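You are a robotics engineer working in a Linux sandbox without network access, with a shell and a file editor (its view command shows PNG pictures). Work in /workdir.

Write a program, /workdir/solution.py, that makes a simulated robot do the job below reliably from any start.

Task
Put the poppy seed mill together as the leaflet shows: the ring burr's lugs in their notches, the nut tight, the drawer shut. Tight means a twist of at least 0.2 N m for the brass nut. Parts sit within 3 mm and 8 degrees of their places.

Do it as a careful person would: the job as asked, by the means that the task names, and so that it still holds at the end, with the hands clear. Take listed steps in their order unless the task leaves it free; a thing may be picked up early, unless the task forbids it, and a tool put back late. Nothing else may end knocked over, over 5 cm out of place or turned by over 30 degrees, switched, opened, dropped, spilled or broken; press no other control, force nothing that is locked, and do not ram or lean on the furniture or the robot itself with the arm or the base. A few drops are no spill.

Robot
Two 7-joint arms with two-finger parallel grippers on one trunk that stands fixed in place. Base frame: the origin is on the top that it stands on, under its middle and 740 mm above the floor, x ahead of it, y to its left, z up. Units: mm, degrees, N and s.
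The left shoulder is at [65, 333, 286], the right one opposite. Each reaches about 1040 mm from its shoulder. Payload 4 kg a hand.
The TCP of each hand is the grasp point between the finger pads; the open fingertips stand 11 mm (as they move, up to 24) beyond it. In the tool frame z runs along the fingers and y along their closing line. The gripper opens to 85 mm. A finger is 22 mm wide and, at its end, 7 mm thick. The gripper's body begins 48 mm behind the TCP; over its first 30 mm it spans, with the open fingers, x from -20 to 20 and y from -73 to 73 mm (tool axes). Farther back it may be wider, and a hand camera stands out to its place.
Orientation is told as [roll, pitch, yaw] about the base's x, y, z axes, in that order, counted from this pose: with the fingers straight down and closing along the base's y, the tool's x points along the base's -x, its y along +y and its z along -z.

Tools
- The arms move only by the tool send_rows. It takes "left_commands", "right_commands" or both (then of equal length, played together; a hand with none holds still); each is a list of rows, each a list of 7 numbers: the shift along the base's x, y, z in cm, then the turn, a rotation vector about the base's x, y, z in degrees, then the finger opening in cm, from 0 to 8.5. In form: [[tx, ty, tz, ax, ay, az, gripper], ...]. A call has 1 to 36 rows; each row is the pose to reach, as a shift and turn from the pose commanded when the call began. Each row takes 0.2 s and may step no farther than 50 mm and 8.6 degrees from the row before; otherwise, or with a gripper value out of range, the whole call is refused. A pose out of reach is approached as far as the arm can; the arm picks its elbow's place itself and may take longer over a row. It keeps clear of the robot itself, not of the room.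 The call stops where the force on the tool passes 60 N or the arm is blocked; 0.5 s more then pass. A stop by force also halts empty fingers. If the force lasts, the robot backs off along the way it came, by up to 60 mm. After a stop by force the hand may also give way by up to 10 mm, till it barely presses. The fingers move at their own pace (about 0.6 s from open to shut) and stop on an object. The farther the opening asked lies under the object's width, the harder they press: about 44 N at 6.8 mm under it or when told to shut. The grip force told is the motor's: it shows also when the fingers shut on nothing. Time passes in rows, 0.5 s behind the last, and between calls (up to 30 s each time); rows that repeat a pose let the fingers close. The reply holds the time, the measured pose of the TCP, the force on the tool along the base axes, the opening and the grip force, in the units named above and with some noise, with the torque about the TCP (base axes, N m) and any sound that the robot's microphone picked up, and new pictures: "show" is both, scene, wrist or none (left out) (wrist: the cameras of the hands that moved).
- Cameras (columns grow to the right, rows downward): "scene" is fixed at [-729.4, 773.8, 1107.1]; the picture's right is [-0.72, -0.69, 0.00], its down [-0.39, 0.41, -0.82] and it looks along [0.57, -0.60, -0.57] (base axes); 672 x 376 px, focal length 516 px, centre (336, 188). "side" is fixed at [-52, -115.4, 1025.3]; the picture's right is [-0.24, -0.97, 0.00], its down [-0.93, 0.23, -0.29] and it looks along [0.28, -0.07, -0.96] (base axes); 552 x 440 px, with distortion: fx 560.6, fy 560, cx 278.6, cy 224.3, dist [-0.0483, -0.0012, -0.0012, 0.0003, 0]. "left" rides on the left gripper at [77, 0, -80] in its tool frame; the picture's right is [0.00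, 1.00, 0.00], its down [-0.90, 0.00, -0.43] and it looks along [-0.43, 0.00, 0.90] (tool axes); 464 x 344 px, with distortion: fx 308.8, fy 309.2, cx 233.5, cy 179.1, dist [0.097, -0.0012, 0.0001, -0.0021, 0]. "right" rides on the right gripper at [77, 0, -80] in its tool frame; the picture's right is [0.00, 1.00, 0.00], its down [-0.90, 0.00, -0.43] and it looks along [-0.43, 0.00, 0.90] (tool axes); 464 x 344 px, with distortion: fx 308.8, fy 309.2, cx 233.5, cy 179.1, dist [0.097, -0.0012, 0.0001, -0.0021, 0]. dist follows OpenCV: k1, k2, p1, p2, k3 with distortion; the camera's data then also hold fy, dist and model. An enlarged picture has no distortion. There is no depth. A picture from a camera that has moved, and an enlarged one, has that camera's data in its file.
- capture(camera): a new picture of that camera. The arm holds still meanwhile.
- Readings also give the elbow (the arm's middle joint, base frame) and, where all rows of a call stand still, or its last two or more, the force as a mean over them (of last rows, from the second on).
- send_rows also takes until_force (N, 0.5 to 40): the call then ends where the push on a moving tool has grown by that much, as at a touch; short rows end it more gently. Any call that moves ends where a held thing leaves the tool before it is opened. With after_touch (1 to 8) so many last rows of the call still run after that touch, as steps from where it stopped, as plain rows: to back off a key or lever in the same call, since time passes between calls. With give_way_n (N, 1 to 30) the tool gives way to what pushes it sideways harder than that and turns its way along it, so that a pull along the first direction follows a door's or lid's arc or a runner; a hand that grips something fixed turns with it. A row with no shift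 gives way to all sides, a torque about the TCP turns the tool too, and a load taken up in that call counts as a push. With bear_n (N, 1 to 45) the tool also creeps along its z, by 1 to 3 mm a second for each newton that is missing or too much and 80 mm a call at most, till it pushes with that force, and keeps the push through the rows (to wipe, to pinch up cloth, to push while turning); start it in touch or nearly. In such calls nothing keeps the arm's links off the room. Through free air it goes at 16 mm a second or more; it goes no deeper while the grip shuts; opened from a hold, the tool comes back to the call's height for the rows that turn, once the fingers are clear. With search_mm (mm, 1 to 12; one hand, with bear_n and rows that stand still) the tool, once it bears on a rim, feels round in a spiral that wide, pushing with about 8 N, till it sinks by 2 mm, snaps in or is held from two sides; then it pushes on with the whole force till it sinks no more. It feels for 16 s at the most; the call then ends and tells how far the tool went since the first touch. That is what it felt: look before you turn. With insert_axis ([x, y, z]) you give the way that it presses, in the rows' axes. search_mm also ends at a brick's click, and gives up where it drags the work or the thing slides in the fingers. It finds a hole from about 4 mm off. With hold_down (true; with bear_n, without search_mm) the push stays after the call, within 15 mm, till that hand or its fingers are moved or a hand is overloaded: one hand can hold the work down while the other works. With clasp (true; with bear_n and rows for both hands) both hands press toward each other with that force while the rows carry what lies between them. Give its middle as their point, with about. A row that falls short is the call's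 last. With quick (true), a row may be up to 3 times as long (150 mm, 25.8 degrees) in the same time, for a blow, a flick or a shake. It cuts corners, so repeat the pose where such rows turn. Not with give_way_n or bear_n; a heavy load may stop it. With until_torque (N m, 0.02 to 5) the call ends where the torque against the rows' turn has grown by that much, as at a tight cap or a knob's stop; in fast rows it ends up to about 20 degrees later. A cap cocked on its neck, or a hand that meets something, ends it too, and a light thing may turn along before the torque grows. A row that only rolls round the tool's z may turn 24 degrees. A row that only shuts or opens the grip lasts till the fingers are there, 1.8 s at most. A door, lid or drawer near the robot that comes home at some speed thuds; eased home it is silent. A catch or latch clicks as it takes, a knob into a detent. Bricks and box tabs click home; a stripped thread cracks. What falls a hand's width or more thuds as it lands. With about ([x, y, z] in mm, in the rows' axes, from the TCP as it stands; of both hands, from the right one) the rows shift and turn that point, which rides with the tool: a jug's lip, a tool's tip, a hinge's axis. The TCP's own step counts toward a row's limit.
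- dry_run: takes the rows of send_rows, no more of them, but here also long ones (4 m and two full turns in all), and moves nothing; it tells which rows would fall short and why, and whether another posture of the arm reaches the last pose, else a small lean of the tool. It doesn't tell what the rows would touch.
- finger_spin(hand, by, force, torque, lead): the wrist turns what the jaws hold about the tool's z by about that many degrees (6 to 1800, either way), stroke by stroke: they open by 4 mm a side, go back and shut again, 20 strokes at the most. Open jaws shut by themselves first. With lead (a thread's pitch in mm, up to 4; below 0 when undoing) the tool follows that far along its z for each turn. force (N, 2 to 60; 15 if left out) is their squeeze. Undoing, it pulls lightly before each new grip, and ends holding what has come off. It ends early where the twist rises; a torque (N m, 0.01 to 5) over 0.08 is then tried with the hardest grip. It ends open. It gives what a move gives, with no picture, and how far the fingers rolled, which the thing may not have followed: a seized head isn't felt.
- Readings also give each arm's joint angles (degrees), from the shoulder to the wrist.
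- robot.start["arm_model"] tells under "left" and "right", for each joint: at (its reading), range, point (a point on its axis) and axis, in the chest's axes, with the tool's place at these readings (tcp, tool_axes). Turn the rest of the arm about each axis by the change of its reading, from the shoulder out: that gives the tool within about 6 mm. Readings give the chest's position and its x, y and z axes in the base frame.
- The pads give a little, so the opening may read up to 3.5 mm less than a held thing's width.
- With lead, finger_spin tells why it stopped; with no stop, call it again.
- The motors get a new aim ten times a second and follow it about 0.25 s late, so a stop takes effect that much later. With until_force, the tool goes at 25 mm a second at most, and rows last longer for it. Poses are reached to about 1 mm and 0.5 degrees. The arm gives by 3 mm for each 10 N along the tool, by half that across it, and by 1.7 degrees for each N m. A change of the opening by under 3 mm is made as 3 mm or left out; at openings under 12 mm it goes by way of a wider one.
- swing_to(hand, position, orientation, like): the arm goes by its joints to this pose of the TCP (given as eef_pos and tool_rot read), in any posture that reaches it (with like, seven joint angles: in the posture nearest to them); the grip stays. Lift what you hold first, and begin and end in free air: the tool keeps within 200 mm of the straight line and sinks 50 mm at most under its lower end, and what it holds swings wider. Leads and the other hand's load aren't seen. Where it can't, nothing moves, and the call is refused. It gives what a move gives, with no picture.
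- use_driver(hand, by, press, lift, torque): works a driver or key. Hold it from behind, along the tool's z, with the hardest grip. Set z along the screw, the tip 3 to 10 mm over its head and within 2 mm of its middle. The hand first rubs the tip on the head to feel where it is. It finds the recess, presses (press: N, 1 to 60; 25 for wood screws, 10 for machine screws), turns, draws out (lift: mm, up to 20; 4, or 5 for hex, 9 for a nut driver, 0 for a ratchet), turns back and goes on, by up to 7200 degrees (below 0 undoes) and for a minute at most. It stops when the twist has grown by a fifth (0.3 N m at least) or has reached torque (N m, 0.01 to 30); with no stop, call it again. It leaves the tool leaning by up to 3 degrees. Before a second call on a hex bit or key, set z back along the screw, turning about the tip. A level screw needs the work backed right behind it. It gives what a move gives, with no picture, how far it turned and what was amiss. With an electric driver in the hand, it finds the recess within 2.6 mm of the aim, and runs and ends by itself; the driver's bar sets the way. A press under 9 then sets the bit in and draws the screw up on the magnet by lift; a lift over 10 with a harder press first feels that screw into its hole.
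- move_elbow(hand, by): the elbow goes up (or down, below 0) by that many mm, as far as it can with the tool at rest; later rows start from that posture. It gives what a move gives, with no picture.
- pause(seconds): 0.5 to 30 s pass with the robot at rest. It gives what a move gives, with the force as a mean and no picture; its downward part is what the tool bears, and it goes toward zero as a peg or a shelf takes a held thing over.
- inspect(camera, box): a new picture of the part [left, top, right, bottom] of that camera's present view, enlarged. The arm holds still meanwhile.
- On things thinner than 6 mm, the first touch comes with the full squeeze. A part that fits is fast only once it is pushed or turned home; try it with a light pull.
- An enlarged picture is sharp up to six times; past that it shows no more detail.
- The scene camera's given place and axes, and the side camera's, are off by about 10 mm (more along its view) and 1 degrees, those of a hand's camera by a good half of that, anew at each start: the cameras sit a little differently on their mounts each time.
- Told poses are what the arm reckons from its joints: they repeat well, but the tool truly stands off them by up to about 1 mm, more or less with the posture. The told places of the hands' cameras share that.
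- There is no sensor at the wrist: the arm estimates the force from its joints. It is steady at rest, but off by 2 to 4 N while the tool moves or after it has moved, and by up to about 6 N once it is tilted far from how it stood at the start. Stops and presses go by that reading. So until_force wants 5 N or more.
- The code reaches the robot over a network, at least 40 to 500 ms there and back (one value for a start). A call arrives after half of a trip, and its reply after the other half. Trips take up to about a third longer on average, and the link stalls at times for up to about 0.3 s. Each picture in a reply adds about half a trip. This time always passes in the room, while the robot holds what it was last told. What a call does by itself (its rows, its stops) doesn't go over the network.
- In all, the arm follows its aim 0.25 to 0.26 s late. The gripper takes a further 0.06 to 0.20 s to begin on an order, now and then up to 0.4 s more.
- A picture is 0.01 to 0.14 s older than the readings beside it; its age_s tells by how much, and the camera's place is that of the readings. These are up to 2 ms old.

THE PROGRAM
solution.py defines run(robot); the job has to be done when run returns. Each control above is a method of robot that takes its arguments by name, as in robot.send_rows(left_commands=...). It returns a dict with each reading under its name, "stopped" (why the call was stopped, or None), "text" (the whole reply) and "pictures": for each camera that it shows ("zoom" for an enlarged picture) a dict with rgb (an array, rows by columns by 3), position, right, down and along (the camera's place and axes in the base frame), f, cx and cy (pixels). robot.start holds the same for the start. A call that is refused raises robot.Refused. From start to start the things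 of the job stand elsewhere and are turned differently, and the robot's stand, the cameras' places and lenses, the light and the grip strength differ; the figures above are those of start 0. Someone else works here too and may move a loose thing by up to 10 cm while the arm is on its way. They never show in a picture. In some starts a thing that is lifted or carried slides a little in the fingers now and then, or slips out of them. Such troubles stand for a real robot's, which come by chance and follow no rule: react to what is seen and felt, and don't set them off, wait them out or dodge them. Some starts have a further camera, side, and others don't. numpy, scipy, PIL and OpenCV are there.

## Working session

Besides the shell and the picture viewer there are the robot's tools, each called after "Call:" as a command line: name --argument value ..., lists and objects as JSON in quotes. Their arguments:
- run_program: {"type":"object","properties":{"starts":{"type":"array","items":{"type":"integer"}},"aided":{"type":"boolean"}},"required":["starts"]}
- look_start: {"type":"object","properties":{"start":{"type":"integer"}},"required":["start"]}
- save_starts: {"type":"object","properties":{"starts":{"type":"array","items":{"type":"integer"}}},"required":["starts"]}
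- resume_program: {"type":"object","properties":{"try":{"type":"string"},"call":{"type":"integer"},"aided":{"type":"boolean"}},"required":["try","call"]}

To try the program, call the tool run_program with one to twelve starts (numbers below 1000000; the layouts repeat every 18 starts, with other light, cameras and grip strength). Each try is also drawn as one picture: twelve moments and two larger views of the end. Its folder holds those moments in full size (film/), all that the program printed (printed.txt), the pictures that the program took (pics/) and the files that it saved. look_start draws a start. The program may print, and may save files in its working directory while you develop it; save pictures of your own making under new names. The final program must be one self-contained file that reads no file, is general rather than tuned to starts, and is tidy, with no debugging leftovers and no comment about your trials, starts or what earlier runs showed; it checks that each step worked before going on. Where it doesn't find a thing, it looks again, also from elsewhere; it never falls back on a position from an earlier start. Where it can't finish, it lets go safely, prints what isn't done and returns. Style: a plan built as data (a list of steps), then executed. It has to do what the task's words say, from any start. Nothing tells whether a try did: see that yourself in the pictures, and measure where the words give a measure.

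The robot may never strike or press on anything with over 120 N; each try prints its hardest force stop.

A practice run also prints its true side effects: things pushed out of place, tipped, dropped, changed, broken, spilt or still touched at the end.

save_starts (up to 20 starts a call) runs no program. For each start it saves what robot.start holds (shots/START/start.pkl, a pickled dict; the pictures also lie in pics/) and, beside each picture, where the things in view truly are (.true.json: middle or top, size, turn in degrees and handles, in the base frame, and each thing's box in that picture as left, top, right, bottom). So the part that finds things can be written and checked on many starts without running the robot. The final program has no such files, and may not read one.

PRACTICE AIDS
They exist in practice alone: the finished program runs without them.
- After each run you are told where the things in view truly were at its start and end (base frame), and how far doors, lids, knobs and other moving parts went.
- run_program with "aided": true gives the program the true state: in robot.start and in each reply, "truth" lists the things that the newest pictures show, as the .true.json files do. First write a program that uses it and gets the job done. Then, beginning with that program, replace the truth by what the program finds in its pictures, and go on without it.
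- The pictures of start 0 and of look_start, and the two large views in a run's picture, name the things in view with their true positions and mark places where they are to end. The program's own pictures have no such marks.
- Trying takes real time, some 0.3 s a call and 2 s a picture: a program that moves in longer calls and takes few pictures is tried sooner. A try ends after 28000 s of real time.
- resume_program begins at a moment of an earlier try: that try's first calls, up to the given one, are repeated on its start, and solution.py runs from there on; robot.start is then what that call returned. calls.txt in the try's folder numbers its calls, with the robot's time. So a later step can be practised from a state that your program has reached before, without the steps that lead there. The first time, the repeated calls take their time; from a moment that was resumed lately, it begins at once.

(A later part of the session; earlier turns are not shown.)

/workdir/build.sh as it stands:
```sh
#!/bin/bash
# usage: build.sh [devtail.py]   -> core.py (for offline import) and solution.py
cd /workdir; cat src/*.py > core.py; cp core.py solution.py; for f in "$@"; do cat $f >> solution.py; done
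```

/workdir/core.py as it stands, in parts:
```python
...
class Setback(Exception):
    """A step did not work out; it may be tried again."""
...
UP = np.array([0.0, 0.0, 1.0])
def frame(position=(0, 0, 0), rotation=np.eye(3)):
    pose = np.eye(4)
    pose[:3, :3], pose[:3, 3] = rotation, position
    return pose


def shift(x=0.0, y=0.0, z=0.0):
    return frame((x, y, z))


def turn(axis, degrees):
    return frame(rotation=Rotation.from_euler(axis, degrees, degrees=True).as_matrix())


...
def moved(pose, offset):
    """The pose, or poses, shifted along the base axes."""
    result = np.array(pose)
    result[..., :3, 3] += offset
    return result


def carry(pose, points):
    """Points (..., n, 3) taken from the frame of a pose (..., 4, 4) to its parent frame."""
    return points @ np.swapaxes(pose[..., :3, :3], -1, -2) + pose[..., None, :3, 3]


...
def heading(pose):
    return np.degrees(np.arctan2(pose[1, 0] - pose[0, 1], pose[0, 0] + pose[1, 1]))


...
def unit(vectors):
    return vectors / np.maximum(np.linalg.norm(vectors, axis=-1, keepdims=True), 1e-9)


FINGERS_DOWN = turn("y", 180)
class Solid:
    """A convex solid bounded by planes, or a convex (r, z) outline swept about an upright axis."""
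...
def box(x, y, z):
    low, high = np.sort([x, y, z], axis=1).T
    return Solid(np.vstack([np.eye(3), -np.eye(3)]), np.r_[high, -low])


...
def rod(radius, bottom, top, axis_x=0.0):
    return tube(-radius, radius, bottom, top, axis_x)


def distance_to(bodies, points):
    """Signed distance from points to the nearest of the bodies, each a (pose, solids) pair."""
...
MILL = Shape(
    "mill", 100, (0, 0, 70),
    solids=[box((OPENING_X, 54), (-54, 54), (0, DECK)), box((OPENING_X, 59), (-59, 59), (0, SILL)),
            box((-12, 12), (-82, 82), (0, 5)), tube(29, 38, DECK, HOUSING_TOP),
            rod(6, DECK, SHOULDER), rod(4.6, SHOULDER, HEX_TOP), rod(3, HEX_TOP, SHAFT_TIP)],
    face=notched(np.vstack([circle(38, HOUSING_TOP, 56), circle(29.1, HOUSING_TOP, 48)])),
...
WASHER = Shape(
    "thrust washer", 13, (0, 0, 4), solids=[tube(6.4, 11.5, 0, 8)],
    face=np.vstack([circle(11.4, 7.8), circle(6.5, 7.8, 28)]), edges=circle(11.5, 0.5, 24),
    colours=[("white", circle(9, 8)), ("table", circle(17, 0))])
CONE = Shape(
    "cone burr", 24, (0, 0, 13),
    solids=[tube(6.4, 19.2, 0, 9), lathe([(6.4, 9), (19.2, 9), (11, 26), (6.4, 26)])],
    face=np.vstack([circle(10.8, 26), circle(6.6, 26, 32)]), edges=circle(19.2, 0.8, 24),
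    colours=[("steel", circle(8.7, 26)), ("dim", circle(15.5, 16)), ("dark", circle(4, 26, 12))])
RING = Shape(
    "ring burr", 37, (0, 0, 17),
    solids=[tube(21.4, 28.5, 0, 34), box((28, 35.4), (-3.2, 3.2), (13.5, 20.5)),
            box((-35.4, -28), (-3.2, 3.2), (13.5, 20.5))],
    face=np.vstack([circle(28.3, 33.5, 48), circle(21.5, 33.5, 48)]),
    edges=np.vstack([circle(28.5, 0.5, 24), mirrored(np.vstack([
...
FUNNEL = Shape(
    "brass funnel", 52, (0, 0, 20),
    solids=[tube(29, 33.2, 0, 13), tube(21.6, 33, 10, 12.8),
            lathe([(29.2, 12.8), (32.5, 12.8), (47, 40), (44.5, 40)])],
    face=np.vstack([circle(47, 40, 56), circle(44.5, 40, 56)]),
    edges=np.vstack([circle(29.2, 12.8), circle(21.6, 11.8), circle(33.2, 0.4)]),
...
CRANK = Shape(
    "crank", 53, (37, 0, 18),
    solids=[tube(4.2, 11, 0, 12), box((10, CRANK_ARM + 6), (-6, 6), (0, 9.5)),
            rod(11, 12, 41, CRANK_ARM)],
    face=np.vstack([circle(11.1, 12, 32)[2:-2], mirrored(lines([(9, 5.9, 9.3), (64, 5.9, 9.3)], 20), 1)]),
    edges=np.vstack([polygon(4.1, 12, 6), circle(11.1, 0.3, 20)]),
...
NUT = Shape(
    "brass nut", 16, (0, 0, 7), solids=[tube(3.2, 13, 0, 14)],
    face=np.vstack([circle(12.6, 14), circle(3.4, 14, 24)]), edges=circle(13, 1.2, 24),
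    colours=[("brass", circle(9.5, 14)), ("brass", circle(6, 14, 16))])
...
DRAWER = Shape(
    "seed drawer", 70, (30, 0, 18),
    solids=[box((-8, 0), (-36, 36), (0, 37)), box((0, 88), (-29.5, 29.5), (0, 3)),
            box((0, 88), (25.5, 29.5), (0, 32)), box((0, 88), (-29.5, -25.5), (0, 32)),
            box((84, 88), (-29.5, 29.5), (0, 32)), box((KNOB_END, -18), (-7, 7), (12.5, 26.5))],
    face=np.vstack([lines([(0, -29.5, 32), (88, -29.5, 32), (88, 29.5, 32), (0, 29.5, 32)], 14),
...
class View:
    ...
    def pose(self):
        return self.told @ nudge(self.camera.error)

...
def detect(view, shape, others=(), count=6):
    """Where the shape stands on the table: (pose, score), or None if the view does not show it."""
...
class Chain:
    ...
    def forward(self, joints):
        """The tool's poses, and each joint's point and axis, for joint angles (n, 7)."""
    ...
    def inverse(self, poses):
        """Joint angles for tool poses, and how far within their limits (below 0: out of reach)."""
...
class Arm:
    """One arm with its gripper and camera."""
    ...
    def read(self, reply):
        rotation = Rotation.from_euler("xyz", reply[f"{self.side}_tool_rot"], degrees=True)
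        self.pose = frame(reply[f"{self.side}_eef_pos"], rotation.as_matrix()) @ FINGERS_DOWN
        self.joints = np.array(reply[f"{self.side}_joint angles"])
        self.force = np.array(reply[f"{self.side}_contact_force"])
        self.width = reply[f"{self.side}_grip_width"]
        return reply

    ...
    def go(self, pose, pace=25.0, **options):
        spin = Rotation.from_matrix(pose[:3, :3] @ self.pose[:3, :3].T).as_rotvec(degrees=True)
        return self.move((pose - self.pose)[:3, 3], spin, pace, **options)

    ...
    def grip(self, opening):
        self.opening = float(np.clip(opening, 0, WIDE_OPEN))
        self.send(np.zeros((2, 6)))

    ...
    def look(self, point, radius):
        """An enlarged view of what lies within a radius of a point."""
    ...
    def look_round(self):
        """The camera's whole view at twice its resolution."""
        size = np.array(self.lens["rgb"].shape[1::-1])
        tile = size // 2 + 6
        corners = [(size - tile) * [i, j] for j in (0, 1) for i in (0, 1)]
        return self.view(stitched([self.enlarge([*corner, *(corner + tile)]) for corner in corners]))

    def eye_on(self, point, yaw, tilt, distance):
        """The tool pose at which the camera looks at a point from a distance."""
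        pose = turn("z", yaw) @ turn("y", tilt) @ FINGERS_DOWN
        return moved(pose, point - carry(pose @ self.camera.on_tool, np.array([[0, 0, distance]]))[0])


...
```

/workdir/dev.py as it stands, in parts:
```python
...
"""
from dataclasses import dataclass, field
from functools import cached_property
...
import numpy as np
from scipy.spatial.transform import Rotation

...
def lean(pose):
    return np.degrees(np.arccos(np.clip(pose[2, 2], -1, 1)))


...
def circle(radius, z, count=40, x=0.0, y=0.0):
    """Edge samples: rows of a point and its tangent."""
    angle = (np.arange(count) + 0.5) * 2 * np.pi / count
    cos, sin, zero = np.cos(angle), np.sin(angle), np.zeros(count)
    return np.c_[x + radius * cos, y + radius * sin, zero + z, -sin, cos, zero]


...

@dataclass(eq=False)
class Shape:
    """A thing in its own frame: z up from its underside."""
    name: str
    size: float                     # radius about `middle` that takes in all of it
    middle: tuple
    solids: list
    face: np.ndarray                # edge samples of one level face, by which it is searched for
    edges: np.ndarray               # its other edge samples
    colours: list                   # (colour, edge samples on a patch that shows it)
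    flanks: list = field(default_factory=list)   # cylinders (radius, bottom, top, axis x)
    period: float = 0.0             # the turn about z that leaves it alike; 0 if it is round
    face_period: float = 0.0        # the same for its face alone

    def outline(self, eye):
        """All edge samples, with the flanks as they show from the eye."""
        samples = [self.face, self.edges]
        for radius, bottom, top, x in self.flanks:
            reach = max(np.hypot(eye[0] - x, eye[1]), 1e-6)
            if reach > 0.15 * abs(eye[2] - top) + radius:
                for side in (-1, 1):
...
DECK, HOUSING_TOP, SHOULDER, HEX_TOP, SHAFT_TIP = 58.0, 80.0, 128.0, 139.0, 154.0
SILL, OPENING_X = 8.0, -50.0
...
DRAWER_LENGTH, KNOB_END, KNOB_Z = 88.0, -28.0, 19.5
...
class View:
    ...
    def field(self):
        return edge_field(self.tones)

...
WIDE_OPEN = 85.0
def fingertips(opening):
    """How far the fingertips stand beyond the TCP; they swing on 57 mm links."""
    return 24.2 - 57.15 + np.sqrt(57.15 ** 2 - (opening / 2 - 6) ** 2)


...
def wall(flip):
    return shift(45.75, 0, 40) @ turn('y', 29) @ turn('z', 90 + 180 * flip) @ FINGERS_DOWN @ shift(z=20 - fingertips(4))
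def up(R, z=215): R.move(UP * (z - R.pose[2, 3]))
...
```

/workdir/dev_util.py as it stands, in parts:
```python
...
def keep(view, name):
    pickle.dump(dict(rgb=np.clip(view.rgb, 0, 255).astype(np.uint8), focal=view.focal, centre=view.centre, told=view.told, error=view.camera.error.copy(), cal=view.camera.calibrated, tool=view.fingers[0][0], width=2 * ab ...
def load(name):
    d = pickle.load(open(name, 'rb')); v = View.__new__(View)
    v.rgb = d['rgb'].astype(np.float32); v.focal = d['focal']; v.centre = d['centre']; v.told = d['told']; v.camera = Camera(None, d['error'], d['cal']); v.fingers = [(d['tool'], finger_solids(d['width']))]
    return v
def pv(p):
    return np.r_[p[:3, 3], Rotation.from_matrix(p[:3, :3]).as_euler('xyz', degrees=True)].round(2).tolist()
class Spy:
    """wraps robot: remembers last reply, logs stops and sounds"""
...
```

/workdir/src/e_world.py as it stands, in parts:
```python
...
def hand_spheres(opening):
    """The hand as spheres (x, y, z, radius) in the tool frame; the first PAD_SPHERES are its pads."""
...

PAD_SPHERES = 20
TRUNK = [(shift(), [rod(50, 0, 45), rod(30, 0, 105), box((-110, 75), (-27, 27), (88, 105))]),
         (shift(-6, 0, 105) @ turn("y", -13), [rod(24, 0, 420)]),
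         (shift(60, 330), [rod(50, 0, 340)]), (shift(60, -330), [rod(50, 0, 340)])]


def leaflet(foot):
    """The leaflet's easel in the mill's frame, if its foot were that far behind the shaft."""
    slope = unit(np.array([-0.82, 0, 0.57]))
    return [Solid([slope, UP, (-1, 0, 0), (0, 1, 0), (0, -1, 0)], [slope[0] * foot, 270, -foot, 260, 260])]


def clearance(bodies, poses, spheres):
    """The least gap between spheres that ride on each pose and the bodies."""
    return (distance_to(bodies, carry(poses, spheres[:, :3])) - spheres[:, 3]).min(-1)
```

Call:
resume_program --try "018_start7" --call 308 --aided true

```text
start 7: the program ran to its end; ended at 578 s after 89 calls; force stops 0; side effects: none; picture: runs/019_start7/film.png
truly, at the start (base frame, mm): thrust washer middle [223.0, -205.0, 4.0], turned -66.0 degrees; cone burr middle [311.0, -215.0, 13.0], turned -96.0 degrees; ring burr middle [401.0, -306.0, 17.0], turned -49.0 degrees; brass funnel middle [392.0, 66.0, 20.0], turned -69.0 degrees; crank middle [227.0, -286.0, 21.0], turned -109.0 degrees; seed drawer middle [207.0, -33.0, 19.0], turned 138.0 degrees; brass nut middle [142.0, -211.0, 7.0], turned -143.0 degrees; leaflet middle [625.0, -125.0, 133.0], turned -91.0 degrees; sugar snowman middle [410.0, 175.0, 24.0], turned -90.0 degrees; gingerbread tree middle [502.0, 265.0, 50.0], turned -90.0 degrees
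truly, at the end (base frame, mm): cone burr middle [420.0, -144.0, 79.0], turned -149.0 degrees; ring burr middle [420.0, -144.0, 75.0], turned 88.0 degrees; brass funnel middle [420.0, -145.0, 102.0], turned -108.0 degrees; crank middle [420.0, -183.0, 148.0], turned -91.0 degrees; seed drawer middle [207.0, -33.0, 19.0], turned 138.0 degrees; brass nut middle [420.0, -145.0, 147.0], turned -43.0 degrees; leaflet middle [625.0, -125.0, 133.0], turned -91.0 degrees; sugar snowman middle [410.0, 175.0, 24.0], turned -90.0 degrees; green gumdrop middle [275.0, 176.0, 9.0], turned -90.0 degrees; gingerbread wall middle [414.0, 705.0, 40.0], turned -90.0 degrees; green gumdrop middle [225.0, 176.0, 9.0], turned -90.0 degrees; gingerbread roof middle [265.0, 672.0, 10.0], turned -90.0 degrees; iced cake board middle [370.0, 465.0, 11.0], turned -90.0 degrees; gingerbread man middle [418.0, 265.0, 44.0], turned -90.0 degrees; gingerbread tree middle [460.0, 265.0, 50.0], turned -90.0 degrees; yellow gumdrop middle [275.0, 228.0, 9.0], turned -90.0 degrees
free [0.12 0.12 0.12 0.12 0.11 0.12 0.11 0.12] [ 48.   23.7  28.4 107.4 -13.9  52.4 -86.9]
free [-0.07 -0.07 -0.07 -0.07 -0.07 -0.07 -0.07 -0.07] [ 20.2  23.   -9.5 106.3   5.   51.3  43.9]
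gripped [-0.04 -0.06 -0.01 -0.04 -0.05] (' nut', -41.0, 'crank', -91.0)
0 -108.7 [ 0.07 -0.01 -0.02  0.    0.  ] 0.01 26.8 (' nut', -41.0, 'crank', -91.0)
1 -113.9 [ 0.1   0.05  0.03 -0.03 -0.01] 0.03 26.5 (' nut', -41.0, 'crank', -91.0)
2 -118.4 [0.15 0.08 0.11 0.   0.12] 0.09 26.5 (' nut', -42.0, 'crank', -91.0)
3 -123.5 [0.17 0.24 0.11 0.06 0.09] 0.13 26.8 (' nut', -42.0, 'crank', -91.0)
4 -128.6 [0.06 0.14 0.14 0.02 0.17] 0.11 26.8 (' nut', -43.0, 'crank', -91.0)
5 -133.8 [0.26 0.23 0.2  0.25 0.22] 0.23 26.8 (' nut', -43.0, 'crank', -91.0)
6 -138.8 [ 0.08  0.03 -0.11 -0.13 -0.05] -0.04 26.8 (' nut', -43.0, 'crank', -91.0)
7 -143.8 [ 0.02  0.03 -0.04 -0.04 -0.02] -0.01 26.5 (' nut', -42.0, 'crank', -91.0)
open [0.04 0.04 0.05 0.04 0.04] (' nut', -42.0, 'crank', -91.0)
    #88 finger_spin fingers rolled: 60.0 | strokes: 1
: [-0.08, -0.01, 0.02]
right_grip_width: 40.9
right_finger_force: 0.0
right_joint angles: [34.3, 22.4, 9.8, 107.0, -5.0, 51.1, -46.0]
right_elbow: [196.0, -244.1, 674.9]
chest position: [-0.2, 0.1, 285.8]
chest axes: [[1.0, 0.0, 0.0], [0.0, 1.0, 0.0], [0.0, 0.0, 1.0]]
fingers rolled: 60.0
strokes: 1
(' nut', -43.0, 'crank', -91.0)
```

```bash
cd /workdir
python3 - <<'E'
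s=open('/workdir/src/e_world.py').read()
i=s.index('PAD_SPHERES = 20')
s=s[:i]+'''PAD_SPHERES = 20
TRANSIT = 240.0
PARKING = {"left": (300, 570, 400), "right": (230, -625, 400)}
TRUNK = [(shift(), [rod(50, 0, 45), rod(30, 0, 105), box((-110, 75), (-27, 27), (88, 105))]),
         (shift(-6, 0, 105) @ turn("y", -13), [rod(24, 0, 420)]),
         (shift(60, 330), [rod(52, 0, 700)]), (shift(60, -330), [rod(52, 0, 700)])]
LEAFLET_NEAREST, LEAFLET_FARTHEST = 80.0, 125.0


def leaflet(foot):
    """The leaflet's easel in the mill's frame, if its foot were that far behind the shaft."""
    slope = unit(np.array([-0.82, 0, 0.57]))
    return [Solid([slope, UP, (-1, 0, 0), (0, 1, 0), (0, -1, 0)], [slope[0] * foot, 270, -foot, 260, 260])]


def clearance(bodies, poses, spheres):
    """The least gap between spheres that ride on each pose and the bodies."""
    return (distance_to(bodies, carry(poses, spheres[:, :3])) - spheres[:, 3]).min(-1)


def raised(poses):
    """The poses lifted to the transit height, where they lie below it."""
    return moved(poses, np.maximum(TRANSIT - poses[..., 2, 3:], 0) * UP)


class Bench:
    """What is known to stand on the table. Fitted parts are kept in the mill's frame."""

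    def __init__(self):
        self.mill, self.loose, self.fitted = None, {}, {}

    def things(self, but=None):
        placed = {} if self.mill is None else {MILL: self.mill}
        placed |= self.loose | {shape: self.mill @ seat for shape, seat in self.fitted.items()}
        return [(pose, shape.solids) for shape, pose in placed.items() if shape is not but]

    def obstacles(self, arm, but=None, foot=LEAFLET_FARTHEST):
        parked = [(shift(x, y, z), [rod(110, -30, 500)]) for side, (x, y, z) in PARKING.items()
                  if side != arm.side]
        behind = [] if self.mill is None else [(self.mill, leaflet(foot))]
        return self.things(but) + TRUNK + parked + behind
'''
open('/workdir/src/e_world.py','w').write(s)
E
cat > src/g_job.py <<'E'


# ------------------------------------------------------------------------ looking and travelling

PARTS = [DRAWER, FUNNEL, RING, CRANK, CONE, NUT, WASHER]
STATIONS = [("left", 300, 0), ("right", 300, -380), ("right", 330, -130), ("left", 190, -110),
            ("right", 450, -330), ("left", 450, -60), ("right", 300, -560), ("left", 300, 150)]


class Job:
    """The two arms at the bench; one works while the other is parked."""

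    def __init__(self, robot):
        self.robot, self.bench = robot, Bench()
        self.arms = {side: Arm(robot, side) for side in ("left", "right")}
        self.arm, self.mill_for, self.overviews = None, {}, []

    def use(self, arm):
        for other in self.arms.values():
            if other is not arm and self.arm in (other, None):
                self.arm = other
                self.travel(shift(*PARKING[other.side]) @ turn("z", 180) @ FINGERS_DOWN)
        self.arm, self.bench.mill = arm, self.mill_for.get(arm.side, self.bench.mill)

    def travel(self, goal, load=np.zeros((0, 4))):
        """Go to a pose in free air, over the top of everything; the load is given as spheres."""
        arm = self.arm
        if arm.pose[2, 3] < TRANSIT - 10:
            arm.go(raised(arm.pose))
        (end,), (margin,) = arm.chain.inverse(raised(goal)[None])
        if margin < 0:
            raise Setback(f"the {arm.side} arm cannot reach that far")
        middle = (arm.joints + end) / 2
        spheres = np.vstack([hand_spheres(arm.width), load])
        bodies = self.bench.obstacles(arm, foot=LEAFLET_NEAREST) + [(shift(), [rod(2000, -10, 130)])]

        def room(via):
            path = np.vstack([np.linspace(arm.joints, via, 16), np.linspace(via, end, 16)])
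            return min(clearance(bodies, arm.chain.forward(path[2:-2])[0], spheres).min(), 20)

        vias = [middle + [0, -back, 0, bend, 0, back - bend, 0]
                for back, bend in ((0, 0), (10, 0), (0, -15), (20, 0), (10, -20), (30, 10), (25, -20))]
        via = max(vias, key=room)
        if via is not vias[0]:
            arm.swing(via)
        arm.swing(end)
        if goal[2, 3] < TRANSIT - 1:
            arm.go(goal)

    def overview(self, side, x, y):
        """Look straight down on a wide stretch of the table."""
        self.use(self.arms[side])
        self.travel(self.arm.eye_on(np.array([x, y, 0.0]), 180, 25, 520))
        return self.arm.look_round()

    def find_mill(self):
        for station in STATIONS:
            self.overviews.append(self.overview(*station))
            found = [detect(view, MILL) for view in self.overviews] if len(self.overviews) > 1 else []
            if any(found):
                self.bench.mill = facing_robot(max(filter(None, found), key=lambda item: item[1])[0])
                return
        raise Setback("the mill is not in sight")

    def calibrate(self, side):
        """Look at the bare mill from all round, to learn where the camera and the mill truly are."""
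        self.use(self.arms[side])
        arm, mill, sightings = self.arm, self.bench.mill, []
        target = carry(mill, np.array([MILL.middle]))[0]
        outward = heading(shift()) + np.degrees(np.arctan2(*(target - arm.chain.points[0])[1::-1])) + 180
        for index, swing in enumerate((-150, -80, 0, 80, 150)):
            slants = [(0, 230), (25, 290), (-15, 250), (-30, 290), (40, 290)]
            poses = np.array([arm.eye_on(target, outward + swing, *slant)
                              for slant in slants[index % 3:] + slants[:index % 3]])
            gaps = clearance(self.bench.obstacles(arm, foot=LEAFLET_NEAREST), poses, hand_spheres(arm.width))
            usable = (gaps > 20) & (np.minimum(*[arm.chain.inverse(p)[1] for p in (poses, raised(poses))]) > 10)
            if usable.any():
                self.travel(poses[usable.argmax()])
                view = arm.look(target, 105)
                found = detect(view, MILL)
                if found:
                    sightings.append((view, facing_robot(found[0])))
        if len(sightings) >= 4:
            mill, misfit = calibrate(sightings, mill)
            print(side, len(sightings), pv(mill), arm.camera.error, round(misfit, 3))
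            arm.camera.calibrated = misfit < 0.3
            if arm.camera.calibrated:
                self.mill_for[side] = self.bench.mill = mill


def facing_robot(mill):
    return mill if mill[0, 0] > 0 else mill @ turn("z", 180)
E
cat > m10.py <<'E'
def spy_views(tag=''):
    import itertools
    n = itertools.count()
    for name in ('look', 'look_round'):
        def wrap(f, name=name):
            def g(self, *a, **k):
                v = f(self, *a, **k); keep(v, '%s%02d_%s_%s' % (tag, next(n), self.side, name)); return v
            return g
        setattr(Arm, name, wrap(getattr(Arm, name)))
def run(robot):
    robot = Spy(robot); spy_views()
    job = Job(robot); job.find_mill(); print('mill', pv(job.bench.mill))
    job.calibrate('right')
    job.arm.grip(0); print('force', robot.last['right_finger_force']); job.arm.grip(85)
    job.calibrate('left')
    job.arm.grip(0); print('force', robot.last['left_finger_force'])
E
./build.sh dev_util.py m10.py; python3 -c "import solution"
```

```text
(no output)
```

Call:
run_program --starts '[0,6,11]'

```text
start 0: the program ran to its end; ended at 134 s after 49 calls; force stops 0; side effects: none; picture: runs/020_start0/film.png
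truly, at the start (base frame, mm): thrust washer middle [379.0, -335.0, 4.0], turned -123.0 degrees; cone burr middle [280.0, -238.0, 13.0], turned -98.0 degrees; ring burr middle [193.0, -147.0, 17.0], turned -103.0 degrees; brass funnel middle [252.0, 70.0, 20.0], turned 27.0 degrees; crank middle [192.0, -341.0, 21.0], turned -68.0 degrees; seed drawer middle [126.0, 41.0, 19.0], turned -173.0 degrees; brass nut middle [221.0, -59.0, 7.0], turned 55.0 degrees; leaflet middle [537.0, -134.0, 133.0], turned -90.0 degrees; sugar snowman middle [310.0, 175.0, 24.0], turned -90.0 degrees; gingerbread tree middle [360.0, 265.0, 50.0], turned -90.0 degrees; gingerbread tree middle [402.0, 265.0, 50.0], turned -90.0 degrees; gingerbread man middle [318.0, 265.0, 44.0], turned -90.0 degrees
truly, at the end (base frame, mm): thrust washer middle [379.0, -335.0, 4.0], turned -123.0 degrees; cone burr middle [280.0, -238.0, 13.0], turned -98.0 degrees; ring burr middle [193.0, -147.0, 17.0], turned -103.0 degrees; brass funnel middle [252.0, 70.0, 20.0], turned 27.0 degrees; crank middle [192.0, -341.0, 21.0], turned -68.0 degrees; seed drawer middle [126.0, 41.0, 19.0], turned -173.0 degrees; brass nut middle [221.0, -59.0, 7.0], turned 55.0 degrees; leaflet middle [537.0, -134.0, 133.0], turned -90.0 degrees; sugar snowman middle [310.0, 175.0, 24.0], turned -90.0 degrees; green gumdrop middle [175.0, 176.0, 9.0], turned -90.0 degrees; green gumdrop middle [125.0, 176.0, 9.0], turned -90.0 degrees; gingerbread man middle [318.0, 265.0, 44.0], turned -90.0 degrees; gingerbread tree middle [360.0, 265.0, 50.0], turned -90.0 degrees; gingerbread tree middle [402.0, 265.0, 50.0], turned -90.0 degrees; gingerbread fence middle [276.0, 265.0, 29.0], turned -90.0 degrees; yellow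 gumdrop middle [175.0, 228.0, 9.0], turned -90.0 degrees
mill [316.94, -147.19, -8.67, 0.0, 0.0, -0.2]
right 5 [320.4, -145.74, -0.91, 0.0, 0.0, 0.03] [-0.67 -5.14 -6.25 -0.17 -0.13 -0.2 ] 0.17
force 35.2
left 5 [319.68, -145.57, -1.09, 0.0, 0.0, -0.12] [ 0.76 -1.67 -6.63  0.14  0.53 -0.53] 0.175
force 34.3

start 6: the program ran to its end; ended at 129 s after 43 calls; force stops 0; side effects: none; picture: runs/020_start6/film.png
truly, at the start (base frame, mm): thrust washer middle [235.0, -524.0, 4.0], turned 7.0 degrees; cone burr middle [356.0, -434.0, 13.0], turned 16.0 degrees; ring burr middle [316.0, -535.0, 17.0], turned -11.0 degrees; brass funnel middle [333.0, -172.0, 20.0], turned 63.0 degrees; crank middle [245.0, -311.0, 21.0], turned -62.0 degrees; seed drawer middle [178.0, -443.0, 19.0], turned -90.0 degrees; brass nut middle [351.0, -325.0, 7.0], turned -136.0 degrees; gingerbread tree middle [502.0, 65.0, 50.0], turned -90.0 degrees; gingerbread tree middle [460.0, 65.0, 50.0], turned -90.0 degrees; sugar snowman middle [410.0, -25.0, 24.0], turned -90.0 degrees; gingerbread man middle [418.0, 65.0, 44.0], turned -90.0 degrees; leaflet middle [602.0, -304.0, 133.0], turned -93.0 degrees; biscuit rack middle [418.0, 65.0, 10.0], turned -90.0 degrees; gingerbread fence middle [376.0, 65.0, 29.0], turned -90.0 degrees; gingerbread fence middle [334.0, 65.0, 29.0], turned -90.0 degrees; green gumdrop middle [275.0, -24.0, 9.0], turned -90.0 degrees
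truly, at the end (base frame, mm): thrust washer middle [235.0, -524.0, 4.0], turned 7.0 degrees; cone burr middle [356.0, -434.0, 13.0], turned 16.0 degrees; ring burr middle [316.0, -535.0, 17.0], turned -11.0 degrees; brass funnel middle [333.0, -172.0, 20.0], turned 63.0 degrees; crank middle [245.0, -311.0, 21.0], turned -62.0 degrees; seed drawer middle [178.0, -443.0, 19.0], turned -90.0 degrees; brass nut middle [351.0, -325.0, 7.0], turned -136.0 degrees; leaflet middle [602.0, -304.0, 133.0], turned -93.0 degrees; sugar snowman middle [410.0, -25.0, 24.0], turned -90.0 degrees; green gumdrop middle [275.0, -24.0, 9.0], turned -90.0 degrees; green gumdrop middle [225.0, -24.0, 9.0], turned -90.0 degrees; gingerbread man middle [418.0, 65.0, 44.0], turned -90.0 degrees; gingerbread tree middle [460.0, 65.0, 50.0], turned -90.0 degrees; gingerbread tree middle [502.0, 65.0, 50.0], turned -90.0 degrees; gingerbread fence middle [376.0, 65.0, 29.0], turned -90.0 degrees; yellow gumdrop middle [275.0, 28.0, 9.0], turned -90.0 degrees
mill [423.35, -341.94, 9.12, 0.0, 0.0, -0.03]
right 5 [419.77, -344.84, -0.66, 0.0, 0.0, -0.02] [ 0.04 -1.88  8.38 -0.67  0.37  0.02] 0.15
force 23.5
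force 23.6

start 11: the program ran to its end; ended at 113 s after 43 calls; force stops 0; side effects: none; picture: runs/020_start11/film.png
truly, at the start (base frame, mm): thrust washer middle [124.0, -605.0, 4.0], turned -170.0 degrees; cone burr middle [343.0, -355.0, 13.0], turned -73.0 degrees; ring burr middle [258.0, -641.0, 17.0], turned 60.0 degrees; brass funnel middle [417.0, -244.0, 20.0], turned -140.0 degrees; crank middle [229.0, -534.0, 21.0], turned 149.0 degrees; seed drawer middle [199.0, -291.0, 19.0], turned 143.0 degrees; brass nut middle [295.0, -424.0, 7.0], turned -19.0 degrees; gingerbread tree middle [460.0, -35.0, 50.0], turned -90.0 degrees; gingerbread tree middle [502.0, -35.0, 50.0], turned -90.0 degrees; gingerbread man middle [418.0, -35.0, 44.0], turned -90.0 degrees; gingerbread fence middle [376.0, -35.0, 29.0], turned -90.0 degrees; biscuit rack middle [418.0, -35.0, 10.0], turned -90.0 degrees; gingerbread fence middle [334.0, -35.0, 29.0], turned -90.0 degrees; leaflet middle [634.0, 165.0, 133.0], turned -90.0 degrees; sugar snowman middle [410.0, -125.0, 24.0], turned -90.0 degrees; red gumdrop middle [275.0, -20.0, 9.0], turned -90.0 degrees
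truly, at the end (base frame, mm): thrust washer middle [124.0, -605.0, 4.0], turned -170.0 degrees; cone burr middle [343.0, -355.0, 13.0], turned -73.0 degrees; ring burr middle [258.0, -641.0, 17.0], turned 60.0 degrees; brass funnel middle [417.0, -244.0, 20.0], turned -140.0 degrees; crank middle [229.0, -534.0, 21.0], turned 149.0 degrees; seed drawer middle [199.0, -291.0, 19.0], turned 143.0 degrees; brass nut middle [295.0, -424.0, 7.0], turned -19.0 degrees; leaflet middle [620.0, -399.0, 133.0], turned -95.0 degrees; sugar snowman middle [410.0, -125.0, 24.0], turned -90.0 degrees; green gumdrop middle [275.0, -124.0, 9.0], turned -90.0 degrees; gingerbread man middle [418.0, -35.0, 44.0], turned -90.0 degrees; gingerbread tree middle [460.0, -35.0, 50.0], turned -90.0 degrees; gingerbread tree middle [502.0, -35.0, 50.0], turned -90.0 degrees; gingerbread fence middle [376.0, -35.0, 29.0], turned -90.0 degrees; biscuit rack middle [418.0, -35.0, 10.0], turned -90.0 degrees; green gumdrop middle [225.0, -124.0, 9.0], turned -90.0 degrees
mill [410.99, -448.81, 7.51, 0.0, 0.0, -0.19]
right 5 [420.01, -444.23, 0.08, 0.0, 0.0, -0.44] [ 1.58 -5.93  7.21  0.35 -0.77 -0.13] 0.156
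force 26.0
force 24.7
```

```bash
cd /workdir && cat > src/f_planner.py <<'E'


# ---------------------------------------------------------------------------- choosing a grasp

HOVER = 75.0
TILTS = (0, 12, -12, 25, -25)


@dataclass(eq=False)
class Grip:
    tool: np.ndarray                # the tool's pose in the part's frame
    width: float
    cost: float

    @property
    def opening(self):
        return min(self.width + 12, WIDE_OPEN)


def pinches(width, low, yaws=(0,), x=0.0, tilts=TILTS, cost=0.0):
    """Grips from above, across a part, with the fingertips `low` over its underside."""
    return [Grip(shift(x) @ turn("z", yaw)
                 @ shift(-np.clip(tilt / 4, -5, 5), 0, low + 11 * abs(np.sin(np.radians(tilt))))
                 @ turn("y", tilt) @ FINGERS_DOWN @ shift(z=-fingertips(width)), width, cost + abs(tilt) / 15)
            for yaw in yaws for tilt in tilts]


def wall_pinches():
    """Grips on the funnel's sloping wall."""
    return [Grip(shift(45.75, 0, 40) @ turn("y", 29) @ turn("z", yaw) @ turn("y", tilt) @ FINGERS_DOWN
                 @ shift(z=20 - abs(tilt) / 6 - fingertips(4)), 4.0, abs(tilt) / 15)
            for yaw in (90, 270) for tilt in (0, 20, -20)]


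@dataclass(eq=False)
class Part:
    """A part and how it goes into the mill; distances count back from its seat along `way`."""
    shape: Shape
    seat: np.ndarray                # its pose in the mill's frame
    grips: list
    entry: float                    # where it is still clear of the mill
    release: float                  # where the fingers let go of it
    way: np.ndarray = field(default_factory=lambda: -UP)
    upright_hand: bool = False

    @property
    def spins(self):
        """The turns about its z that leave it alike."""
        return np.array([turn("z", yaw) for yaw in np.arange(0, 360, self.shape.period or 15)])


@dataclass(eq=False)
class Transfer:
    """A way to take a part to a goal."""
    cost: float
    arm: Arm
    grip: Grip
    spin: np.ndarray
    goal: np.ndarray


def path_costs(bench, arm, shape, paths, opening):
    """How ill each path of tool poses (n, k, 4, 4) suits the arm; infinite if it cannot be taken."""
    spheres = hand_spheres(opening)
    gap = clearance(bench.obstacles(arm, shape), paths, spheres).min(1)
    leaflet_gap = clearance([(bench.mill, leaflet(LEAFLET_NEAREST))], paths, spheres).min(1)
    points = carry(paths, spheres[:, :3])
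    astray = np.minimum(bench.beyond_work_area(points) + spheres[:, 3], 100 + spheres[:, 3] - points[..., 2])
    margin = np.full(len(paths), -1.0)
    clear = np.flatnonzero(gap > 1.5)
    if len(clear):
        ends = paths[clear][:, [0, -2, -1]]
        margin[clear] = arm.chain.inverse(ends.reshape(-1, 4, 4))[1].reshape(-1, 3).min(1)
    cost = (np.maximum(14 - gap, 0) ** 2 / 30 + np.maximum(25 - margin, 0) ** 2 / 100
            + np.maximum(5 - leaflet_gap, 0) / 10 + np.maximum(astray.max((1, 2)) - 25, 0) / 10)
    return np.where(margin > 4, cost, np.inf)


def pick_paths(tools):
    """In along the fingers from the hover, and straight up with the part."""
    hover = tools @ shift(z=-HOVER)
    return np.stack([tools, *[tools @ shift(z=-back) for back in (20, 45)], raised(hover),
                     *[moved(tools, up * UP) for up in (30, 60, 100)], hover, raised(tools)], 1)


def place_paths(tools, way, near, far):
    """In along the way from `far` to `near`, and out along the fingers and up."""
    line = [moved(tools, -way * back) for back in np.linspace(near, far, 6)]
    out = line[0] @ shift(z=-35)
    return np.stack([*line[:-1], out, moved(out, 40 * UP), raised(out), line[-1], raised(line[-1])], 1)


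def best_transfer(bench, arms, part, goals, way, near, far, grips, shunned=()):
    """The cheapest way for one of the arms to take the part to one of the goal poses."""
    pose, spins, best = bench.loose[part.shape], part.spins, None
    for arm in arms:
        for width in {grip.width for grip in grips}:
            alike = [grip for grip in grips if grip.width == width]
            tools = np.array([grip.tool for grip in alike])[:, None]
            picks, places = (pose @ spins @ tools).reshape(-1, 4, 4), (goals @ tools).reshape(-1, 4, 4)
            taking = path_costs(bench, arm, part.shape, pick_paths(picks), alike[0].opening)
            for failed in shunned:
                taking += 3 * np.exp(-(np.linalg.norm((picks - failed)[:, :3, :3], axis=(1, 2)) / 0.7) ** 2)
            leaving = path_costs(bench, arm, part.shape, place_paths(places, way, near, far), width + 8)
            for grip, take, leave in zip(alike, taking.reshape(len(alike), -1), leaving.reshape(len(alike), -1)):
                cost = grip.cost + take.min() + leave.min() + (0 if arm is arms[0] else 0.5)
                if cost < (best.cost if best else np.inf):
                    best = Transfer(cost, arm, grip, spins[take.argmin()], goals[leave.argmin()])
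    return best


def plan_fitting(bench, arms, part, shunned=()):
    grips = [grip for grip in part.grips if not part.upright_hand or lean(grip.tool) > 179]
    return best_transfer(bench, arms, part, bench.mill @ part.seat @ part.spins, part.way,
                         part.release, part.entry, grips, shunned)


def free_spots(bench, arms, shape):
    """Places between the things on the table, the roomiest and handiest first."""
    grid = np.stack(np.meshgrid(np.arange(100, 600, 15.0), np.arange(-700, 700, 15.0), [20.0]), -1)
    grid = grid.reshape(-1, 3)
    grid = grid[bench.beyond_work_area(grid) < -shape.size]
    room = distance_to(bench.obstacles(arms[0], shape, LEAFLET_NEAREST), grid) - shape.size
    reach = np.array([np.linalg.norm(grid[:, :2] - arm.chain.points[0][:2], axis=1) for arm in arms])
    merit = np.minimum(room, 70) - np.maximum(np.abs(reach - 450) - 150, 0).sum(0) / 3
    spots = []
    for index in np.argsort(-merit):
        if room[index] > 15 and all(np.linalg.norm(grid[index] - spot) > 70 for spot in spots):
            spots.append(grid[index])
    return [shift(x, y) for x, y, _ in spots[:4]]


def plan_setting_down(bench, arms, part, shunned=()):
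    """A way to move the part to where it can be grasped well for fitting."""
    shape, best = part.shape, None
    yaws = np.arange(0, shape.period, 45) if shape.period else [0]
    for spot in free_spots(bench, arms, shape):
        for yaw in yaws:
            goal = spot @ turn("z", yaw) @ shift(-shape.middle[0])
            first = best_transfer(bench, arms, part, goal @ part.spins, -UP, 0, 45, part.grips, shunned)
            second = first and plan_fitting(bench.with_loose(shape, goal), arms, part)
            if second and first.cost + second.cost < (best.cost if best else np.inf):
                best = replace(first, cost=first.cost + second.cost)
        if best:
            return best
    return None
E
python3 - <<'E'
s=open('/workdir/src/e_world.py').read()
s=s.replace('''class Bench:
    """What is known to stand on the table. Fitted parts are kept in the mill's frame."""

    def __init__(self):
        self.mill, self.loose, self.fitted = None, {}, {}
''','''@dataclass
class Bench:
    """What is known to stand on the table. Fitted parts are kept in the mill's frame."""
    mill: np.ndarray = None
    loose: dict = field(default_factory=dict)
    fitted: dict = field(default_factory=dict)
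    work_area: np.ndarray = None    # the hull of where the job's things stood: a, b, c of its sides

    def with_loose(self, shape, pose):
        return replace(self, loose={**self.loose, shape: pose})

    def mark_work_area(self):
        rims = [carry(pose, circle(0.8 * shape.size, 0, 12, *shape.middle[:2])[:, :3])
                for shape, pose in {MILL: self.mill, **self.loose}.items()]
        self.work_area = ConvexHull(np.vstack(rims)[:, :2]).equations

    def beyond_work_area(self, points):
        """How far points lie outside the work area, where other things may stand."""
        return (points[..., :2] @ self.work_area[:, :2].T + self.work_area[:, 2]).max(-1)
''')
open('/workdir/src/e_world.py','w').write(s)
s=open('/workdir/src/a_geometry.py').read()
s=s.replace('import dataclass, field','import dataclass, field, replace').replace('from scipy.spatial.transform','from scipy.spatial import ConvexHull\nfrom scipy.spatial.transform')
open('/workdir/src/a_geometry.py','w').write(s)
E
cat > src/h_plan.py <<'E'


# -------------------------------------------------------------------------------------- the plan

def on_shaft(shape, z, yaw, grips, release, **options):
    return Part(shape, shift(z=z) @ turn("z", yaw), grips, SHAFT_TIP + 6 - z, release, **options)


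WASHER_PART = on_shaft(WASHER, DECK, 0, pinches(23, 1.5), 29)
CONE_PART = on_shaft(CONE, DECK + 8, 0, pinches(38, 1.5, tilts=TILTS), 22)
RING_PART = on_shaft(RING, DECK, 90, pinches(57, 25.5, range(0, 180, 15)), 6)
FUNNEL_PART = on_shaft(FUNNEL, DECK + 24, 0, wall_pinches(), 1)
CRANK_PART = on_shaft(CRANK, SHOULDER, -90, pinches(22, 2, (0, 180)) + pinches(22, 2, (-30, 30, 150, 210), cost=1.5), 0)
NUT_PART = on_shaft(NUT, SHOULDER + 12, 0, pinches(26, 3), 6, upright_hand=True)
DRAWER_PART = Part(DRAWER, shift(OPENING_X, 0, SILL + 2.5), pinches(59, 17, (0, 180), 14) + pinches(72, 17, (0, 180), -4, cost=1),
                   DRAWER_LENGTH + 4, 34, np.array([1.0, 0, 0]))
ORDER = [WASHER_PART, CONE_PART, RING_PART, FUNNEL_PART, CRANK_PART, NUT_PART, DRAWER_PART]
E
./build.sh dev_util.py; cp solution.py dev.py
cat > offline.py <<'E'
import sys, glob, time
from dev import *
MILLS={0:(320,-145),3:(370,-195),4:(320,-145),6:(420,-345),11:(420,-445),13:(420,-245),14:(420,-195),17:(320,-145)}
class Fake:
    def __init__(s,st): s.start=st
def truth(s):
    th={}
    for f in glob.glob(f'/workdir/shots/{s}/pics/*.true.json'):
        for t in json.load(open(f))['things']: th[t['name']]=t
    return th
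def stand(T, sh):
    t = T[sh.name]; return shift(*t['centre'][:2]) @ turn('z', t['yaw'] + (90 if sh is DRAWER else 0)) @ shift(-sh.middle[0])
def setup(s):
    rb=Fake(pickle.load(open(f'/workdir/shots/{s}/start.pkl','rb'))); T=truth(s)
    arms=[Arm(rb,h) for h in ('right','left')]
    b=Bench(shift(*MILLS.get(s,(420,-145))), {p.shape:stand(T,p.shape) for p in ORDER}); b.mark_work_area()
    return b,arms,T
if __name__=='__main__':
  for s in map(int,sys.argv[2:]) if len(sys.argv)>2 else range(18):
    b,arms,T=setup(s); out=[]; t0=time.time()
    if sys.argv[1]=='r' or s in (6,11) and sys.argv[1]=='c': arms=arms[:1]
    for p in ORDER:
        t=plan_fitting(b,arms,p); d=lambda t: f'{t.arm.side[0]}{t.cost:.1f}/{180-lean(t.grip.tool):.0f}' if t else 'NONE'
        txt=d(t)
        if not t or t.cost>7: txt+=' stage '+d(plan_setting_down(b,arms,p))
        out.append(p.shape.name.split()[-1 if p.shape not in (CONE,RING) else 0][:4]+' '+txt)
        del b.loose[p.shape]; b.fitted[p.shape]=p.seat
    print(s,' | '.join(out),f'{time.time()-t0:.0f}s',flush=True)
E
(OMP_NUM_THREADS=1 python3 offline.py b > /tmp/b.txt 2>&1 &  OMP_NUM_THREADS=1 python3 offline.py r > /tmp/r.txt 2>&1; wait); cat /tmp/b.txt; echo; cat /tmp/r.txt
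```

```text
0 wash l2.9/25 | cone l3.4/0 | ring r1.9/25 | funn r0.0/29 | cran l2.4/0 | nut l0.5/0 | draw NONE stage r4.2/12 9s
1 wash l2.8/25 | cone r2.0/12 | ring r1.8/25 | funn r0.0/29 | cran l0.9/0 | nut NONE stage r6.5/25 | draw l3.2/25 6s
2 wash l2.2/12 | cone r2.2/12 | ring l2.3/25 | funn r0.0/29 | cran r1.0/0 | nut r0.1/0 | draw l3.2/25 4s
3 wash l2.8/25 | cone r2.4/25 | ring l2.3/25 | funn r0.0/29 | cran l0.9/0 | nut l1.1/0 | draw l4.4/12 5s
4 wash l2.2/12 | cone l2.3/12 | ring l2.3/25 | funn r0.0/29 | cran l0.9/0 | nut NONE stage l1.4/12 | draw NONE stage r6.2/12 9s
5 wash l2.6/12 | cone l2.3/12 | ring l2.3/25 | funn r0.0/29 | cran r1.0/0 | nut NONE stage r12.7/25 | draw NONE stage l3.7/0 7s
6 wash r3.0/25 | cone r2.1/25 | ring r2.7/25 | funn r0.0/29 | cran l4.6/25 | nut NONE stage l6.6/25 | draw NONE stage NONE 11s
7 wash l2.2/12 | cone l2.3/12 | ring l2.3/25 | funn r0.0/29 | cran l0.9/0 | nut l0.6/0 | draw l3.3/12 6s
8 wash l2.2/12 | cone r1.9/25 | ring l2.3/25 | funn r0.1/29 | cran r0.4/0 | nut NONE stage l1.4/12 | draw l3.3/12 7s
9 wash l2.2/12 | cone l2.3/12 | ring r1.8/25 | funn r0.1/29 | cran l0.9/0 | nut l1.0/0 | draw l8.2/12 stage l3.7/0 7s
10 wash l2.2/12 | cone l2.3/12 | ring r1.9/25 | funn r0.0/29 | cran r8.0/25 stage r8.5/25 | nut l2.3/0 | draw l3.2/25 7s
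11 wash r3.5/12 | cone r2.6/12 | ring r2.5/25 | funn r0.0/29 | cran r1.3/12 | nut NONE stage l4.4/25 | draw NONE stage NONE 18s
12 wash l2.2/12 | cone r1.8/12 | ring r2.2/25 | funn r0.0/29 | cran l0.9/0 | nut r0.0/0 | draw l3.7/12 4s
13 wash r3.3/12 | cone r3.0/25 | ring r1.8/25 | funn r0.0/29 | cran l2.6/0 | nut r0.7/0 | draw NONE stage NONE 8s
14 wash r1.7/12 | cone r3.0/12 | ring l2.3/25 | funn r0.0/29 | cran l0.9/0 | nut l0.5/0 | draw l4.9/12 6s
15 wash r1.7/12 | cone l2.3/12 | ring r2.0/25 | funn r0.0/29 | cran l0.9/0 | nut l1.8/0 | draw l5.6/12 6s
16 wash l4.0/12 | cone r2.0/25 | ring l2.3/25 | funn r0.0/29 | cran l5.8/25 | nut r1.3/0 | draw l3.2/25 5s
17 wash l2.2/12 | cone l2.3/12 | ring r2.2/25 | funn r0.0/29 | cran l7.0/25 stage l3.2/25 | nut NONE stage l1.6/12 | draw NONE stage r4.8/0 13s

0 wash r3.7/12 | cone r7.5/12 stage r10.5/12 | ring r1.9/25 | funn r0.0/29 | cran NONE stage NONE | nut r1.3/0 | draw NONE stage NONE 12s
1 wash r3.9/12 | cone r2.0/12 | ring r1.8/25 | funn r0.0/29 | cran r2.2/25 | nut NONE stage r6.5/25 | draw NONE stage NONE 7s
2 wash r2.6/25 | cone r2.2/12 | ring r2.9/25 | funn r0.0/29 | cran r1.0/0 | nut r0.1/0 | draw NONE stage NONE 7s
3 wash NONE stage NONE | cone r2.4/25 | ring r2.6/25 | funn r0.0/29 | cran NONE stage NONE | nut NONE stage r6.0/25 | draw NONE stage NONE 12s
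4 wash r5.8/25 | cone r6.3/25 | ring r2.6/25 | funn r0.0/29 | cran NONE stage NONE | nut NONE stage r7.6/25 | draw NONE stage NONE 11s
5 wash r3.4/0 | cone r2.5/25 | ring NONE stage NONE | funn r0.0/29 | cran r1.0/0 | nut NONE stage r12.7/25 | draw NONE stage NONE 16s
6 wash r3.0/25 | cone r2.1/25 | ring r2.7/25 | funn r0.0/29 | cran NONE stage NONE | nut NONE stage NONE | draw NONE stage NONE 10s
7 wash r3.0/25 | cone r2.4/12 | ring r2.7/25 | funn r0.0/29 | cran r3.9/25 | nut NONE stage r5.1/25 | draw NONE stage NONE 7s
8 wash r2.2/12 | cone r1.9/25 | ring NONE stage NONE | funn r0.1/29 | cran r0.4/0 | nut NONE stage r3.2/12 | draw NONE stage NONE 11s
9 wash r5.3/25 | cone NONE stage NONE | ring r1.8/25 | funn r0.1/29 | cran r3.8/12 | nut NONE stage r6.1/12 | draw NONE stage NONE 9s
10 wash NONE stage NONE | cone r2.7/25 | ring r1.9/25 | funn r0.0/29 | cran r8.0/25 stage r9.6/25 | nut NONE stage NONE | draw NONE stage NONE 12s
11 wash r3.5/12 | cone r2.6/12 | ring r2.5/25 | funn r0.0/29 | cran r1.3/12 | nut NONE stage r4.3/25 | draw NONE stage NONE 6s
12 wash r4.7/0 | cone r1.8/12 | ring r2.2/25 | funn r0.0/29 | cran r2.2/25 | nut r0.0/0 | draw NONE stage NONE 7s
13 wash r3.3/12 | cone r3.0/25 | ring r1.8/25 | funn r0.0/29 | cran r7.1/25 stage r8.6/25 | nut r0.7/0 | draw NONE stage NONE 5s
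14 wash r1.7/12 | cone r3.0/12 | ring r5.4/25 | funn r0.0/29 | cran r5.7/12 | nut r0.7/0 | draw NONE stage NONE 7s
15 wash r1.7/12 | cone r4.6/25 | ring r2.0/25 | funn r0.0/29 | cran r4.5/25 | nut r2.1/0 | draw NONE stage NONE 6s
16 wash r4.2/12 | cone r2.0/25 | ring r4.4/25 | funn r0.0/29 | cran r7.3/25 stage r8.8/25 | nut r1.3/0 | draw NONE stage NONE 8s
17 wash r4.7/25 | cone r4.6/25 | ring r2.2/25 | funn r0.0/29 | cran NONE stage r10.3/25 | nut NONE stage r5.3/25 | draw NONE stage NONE 7s
```

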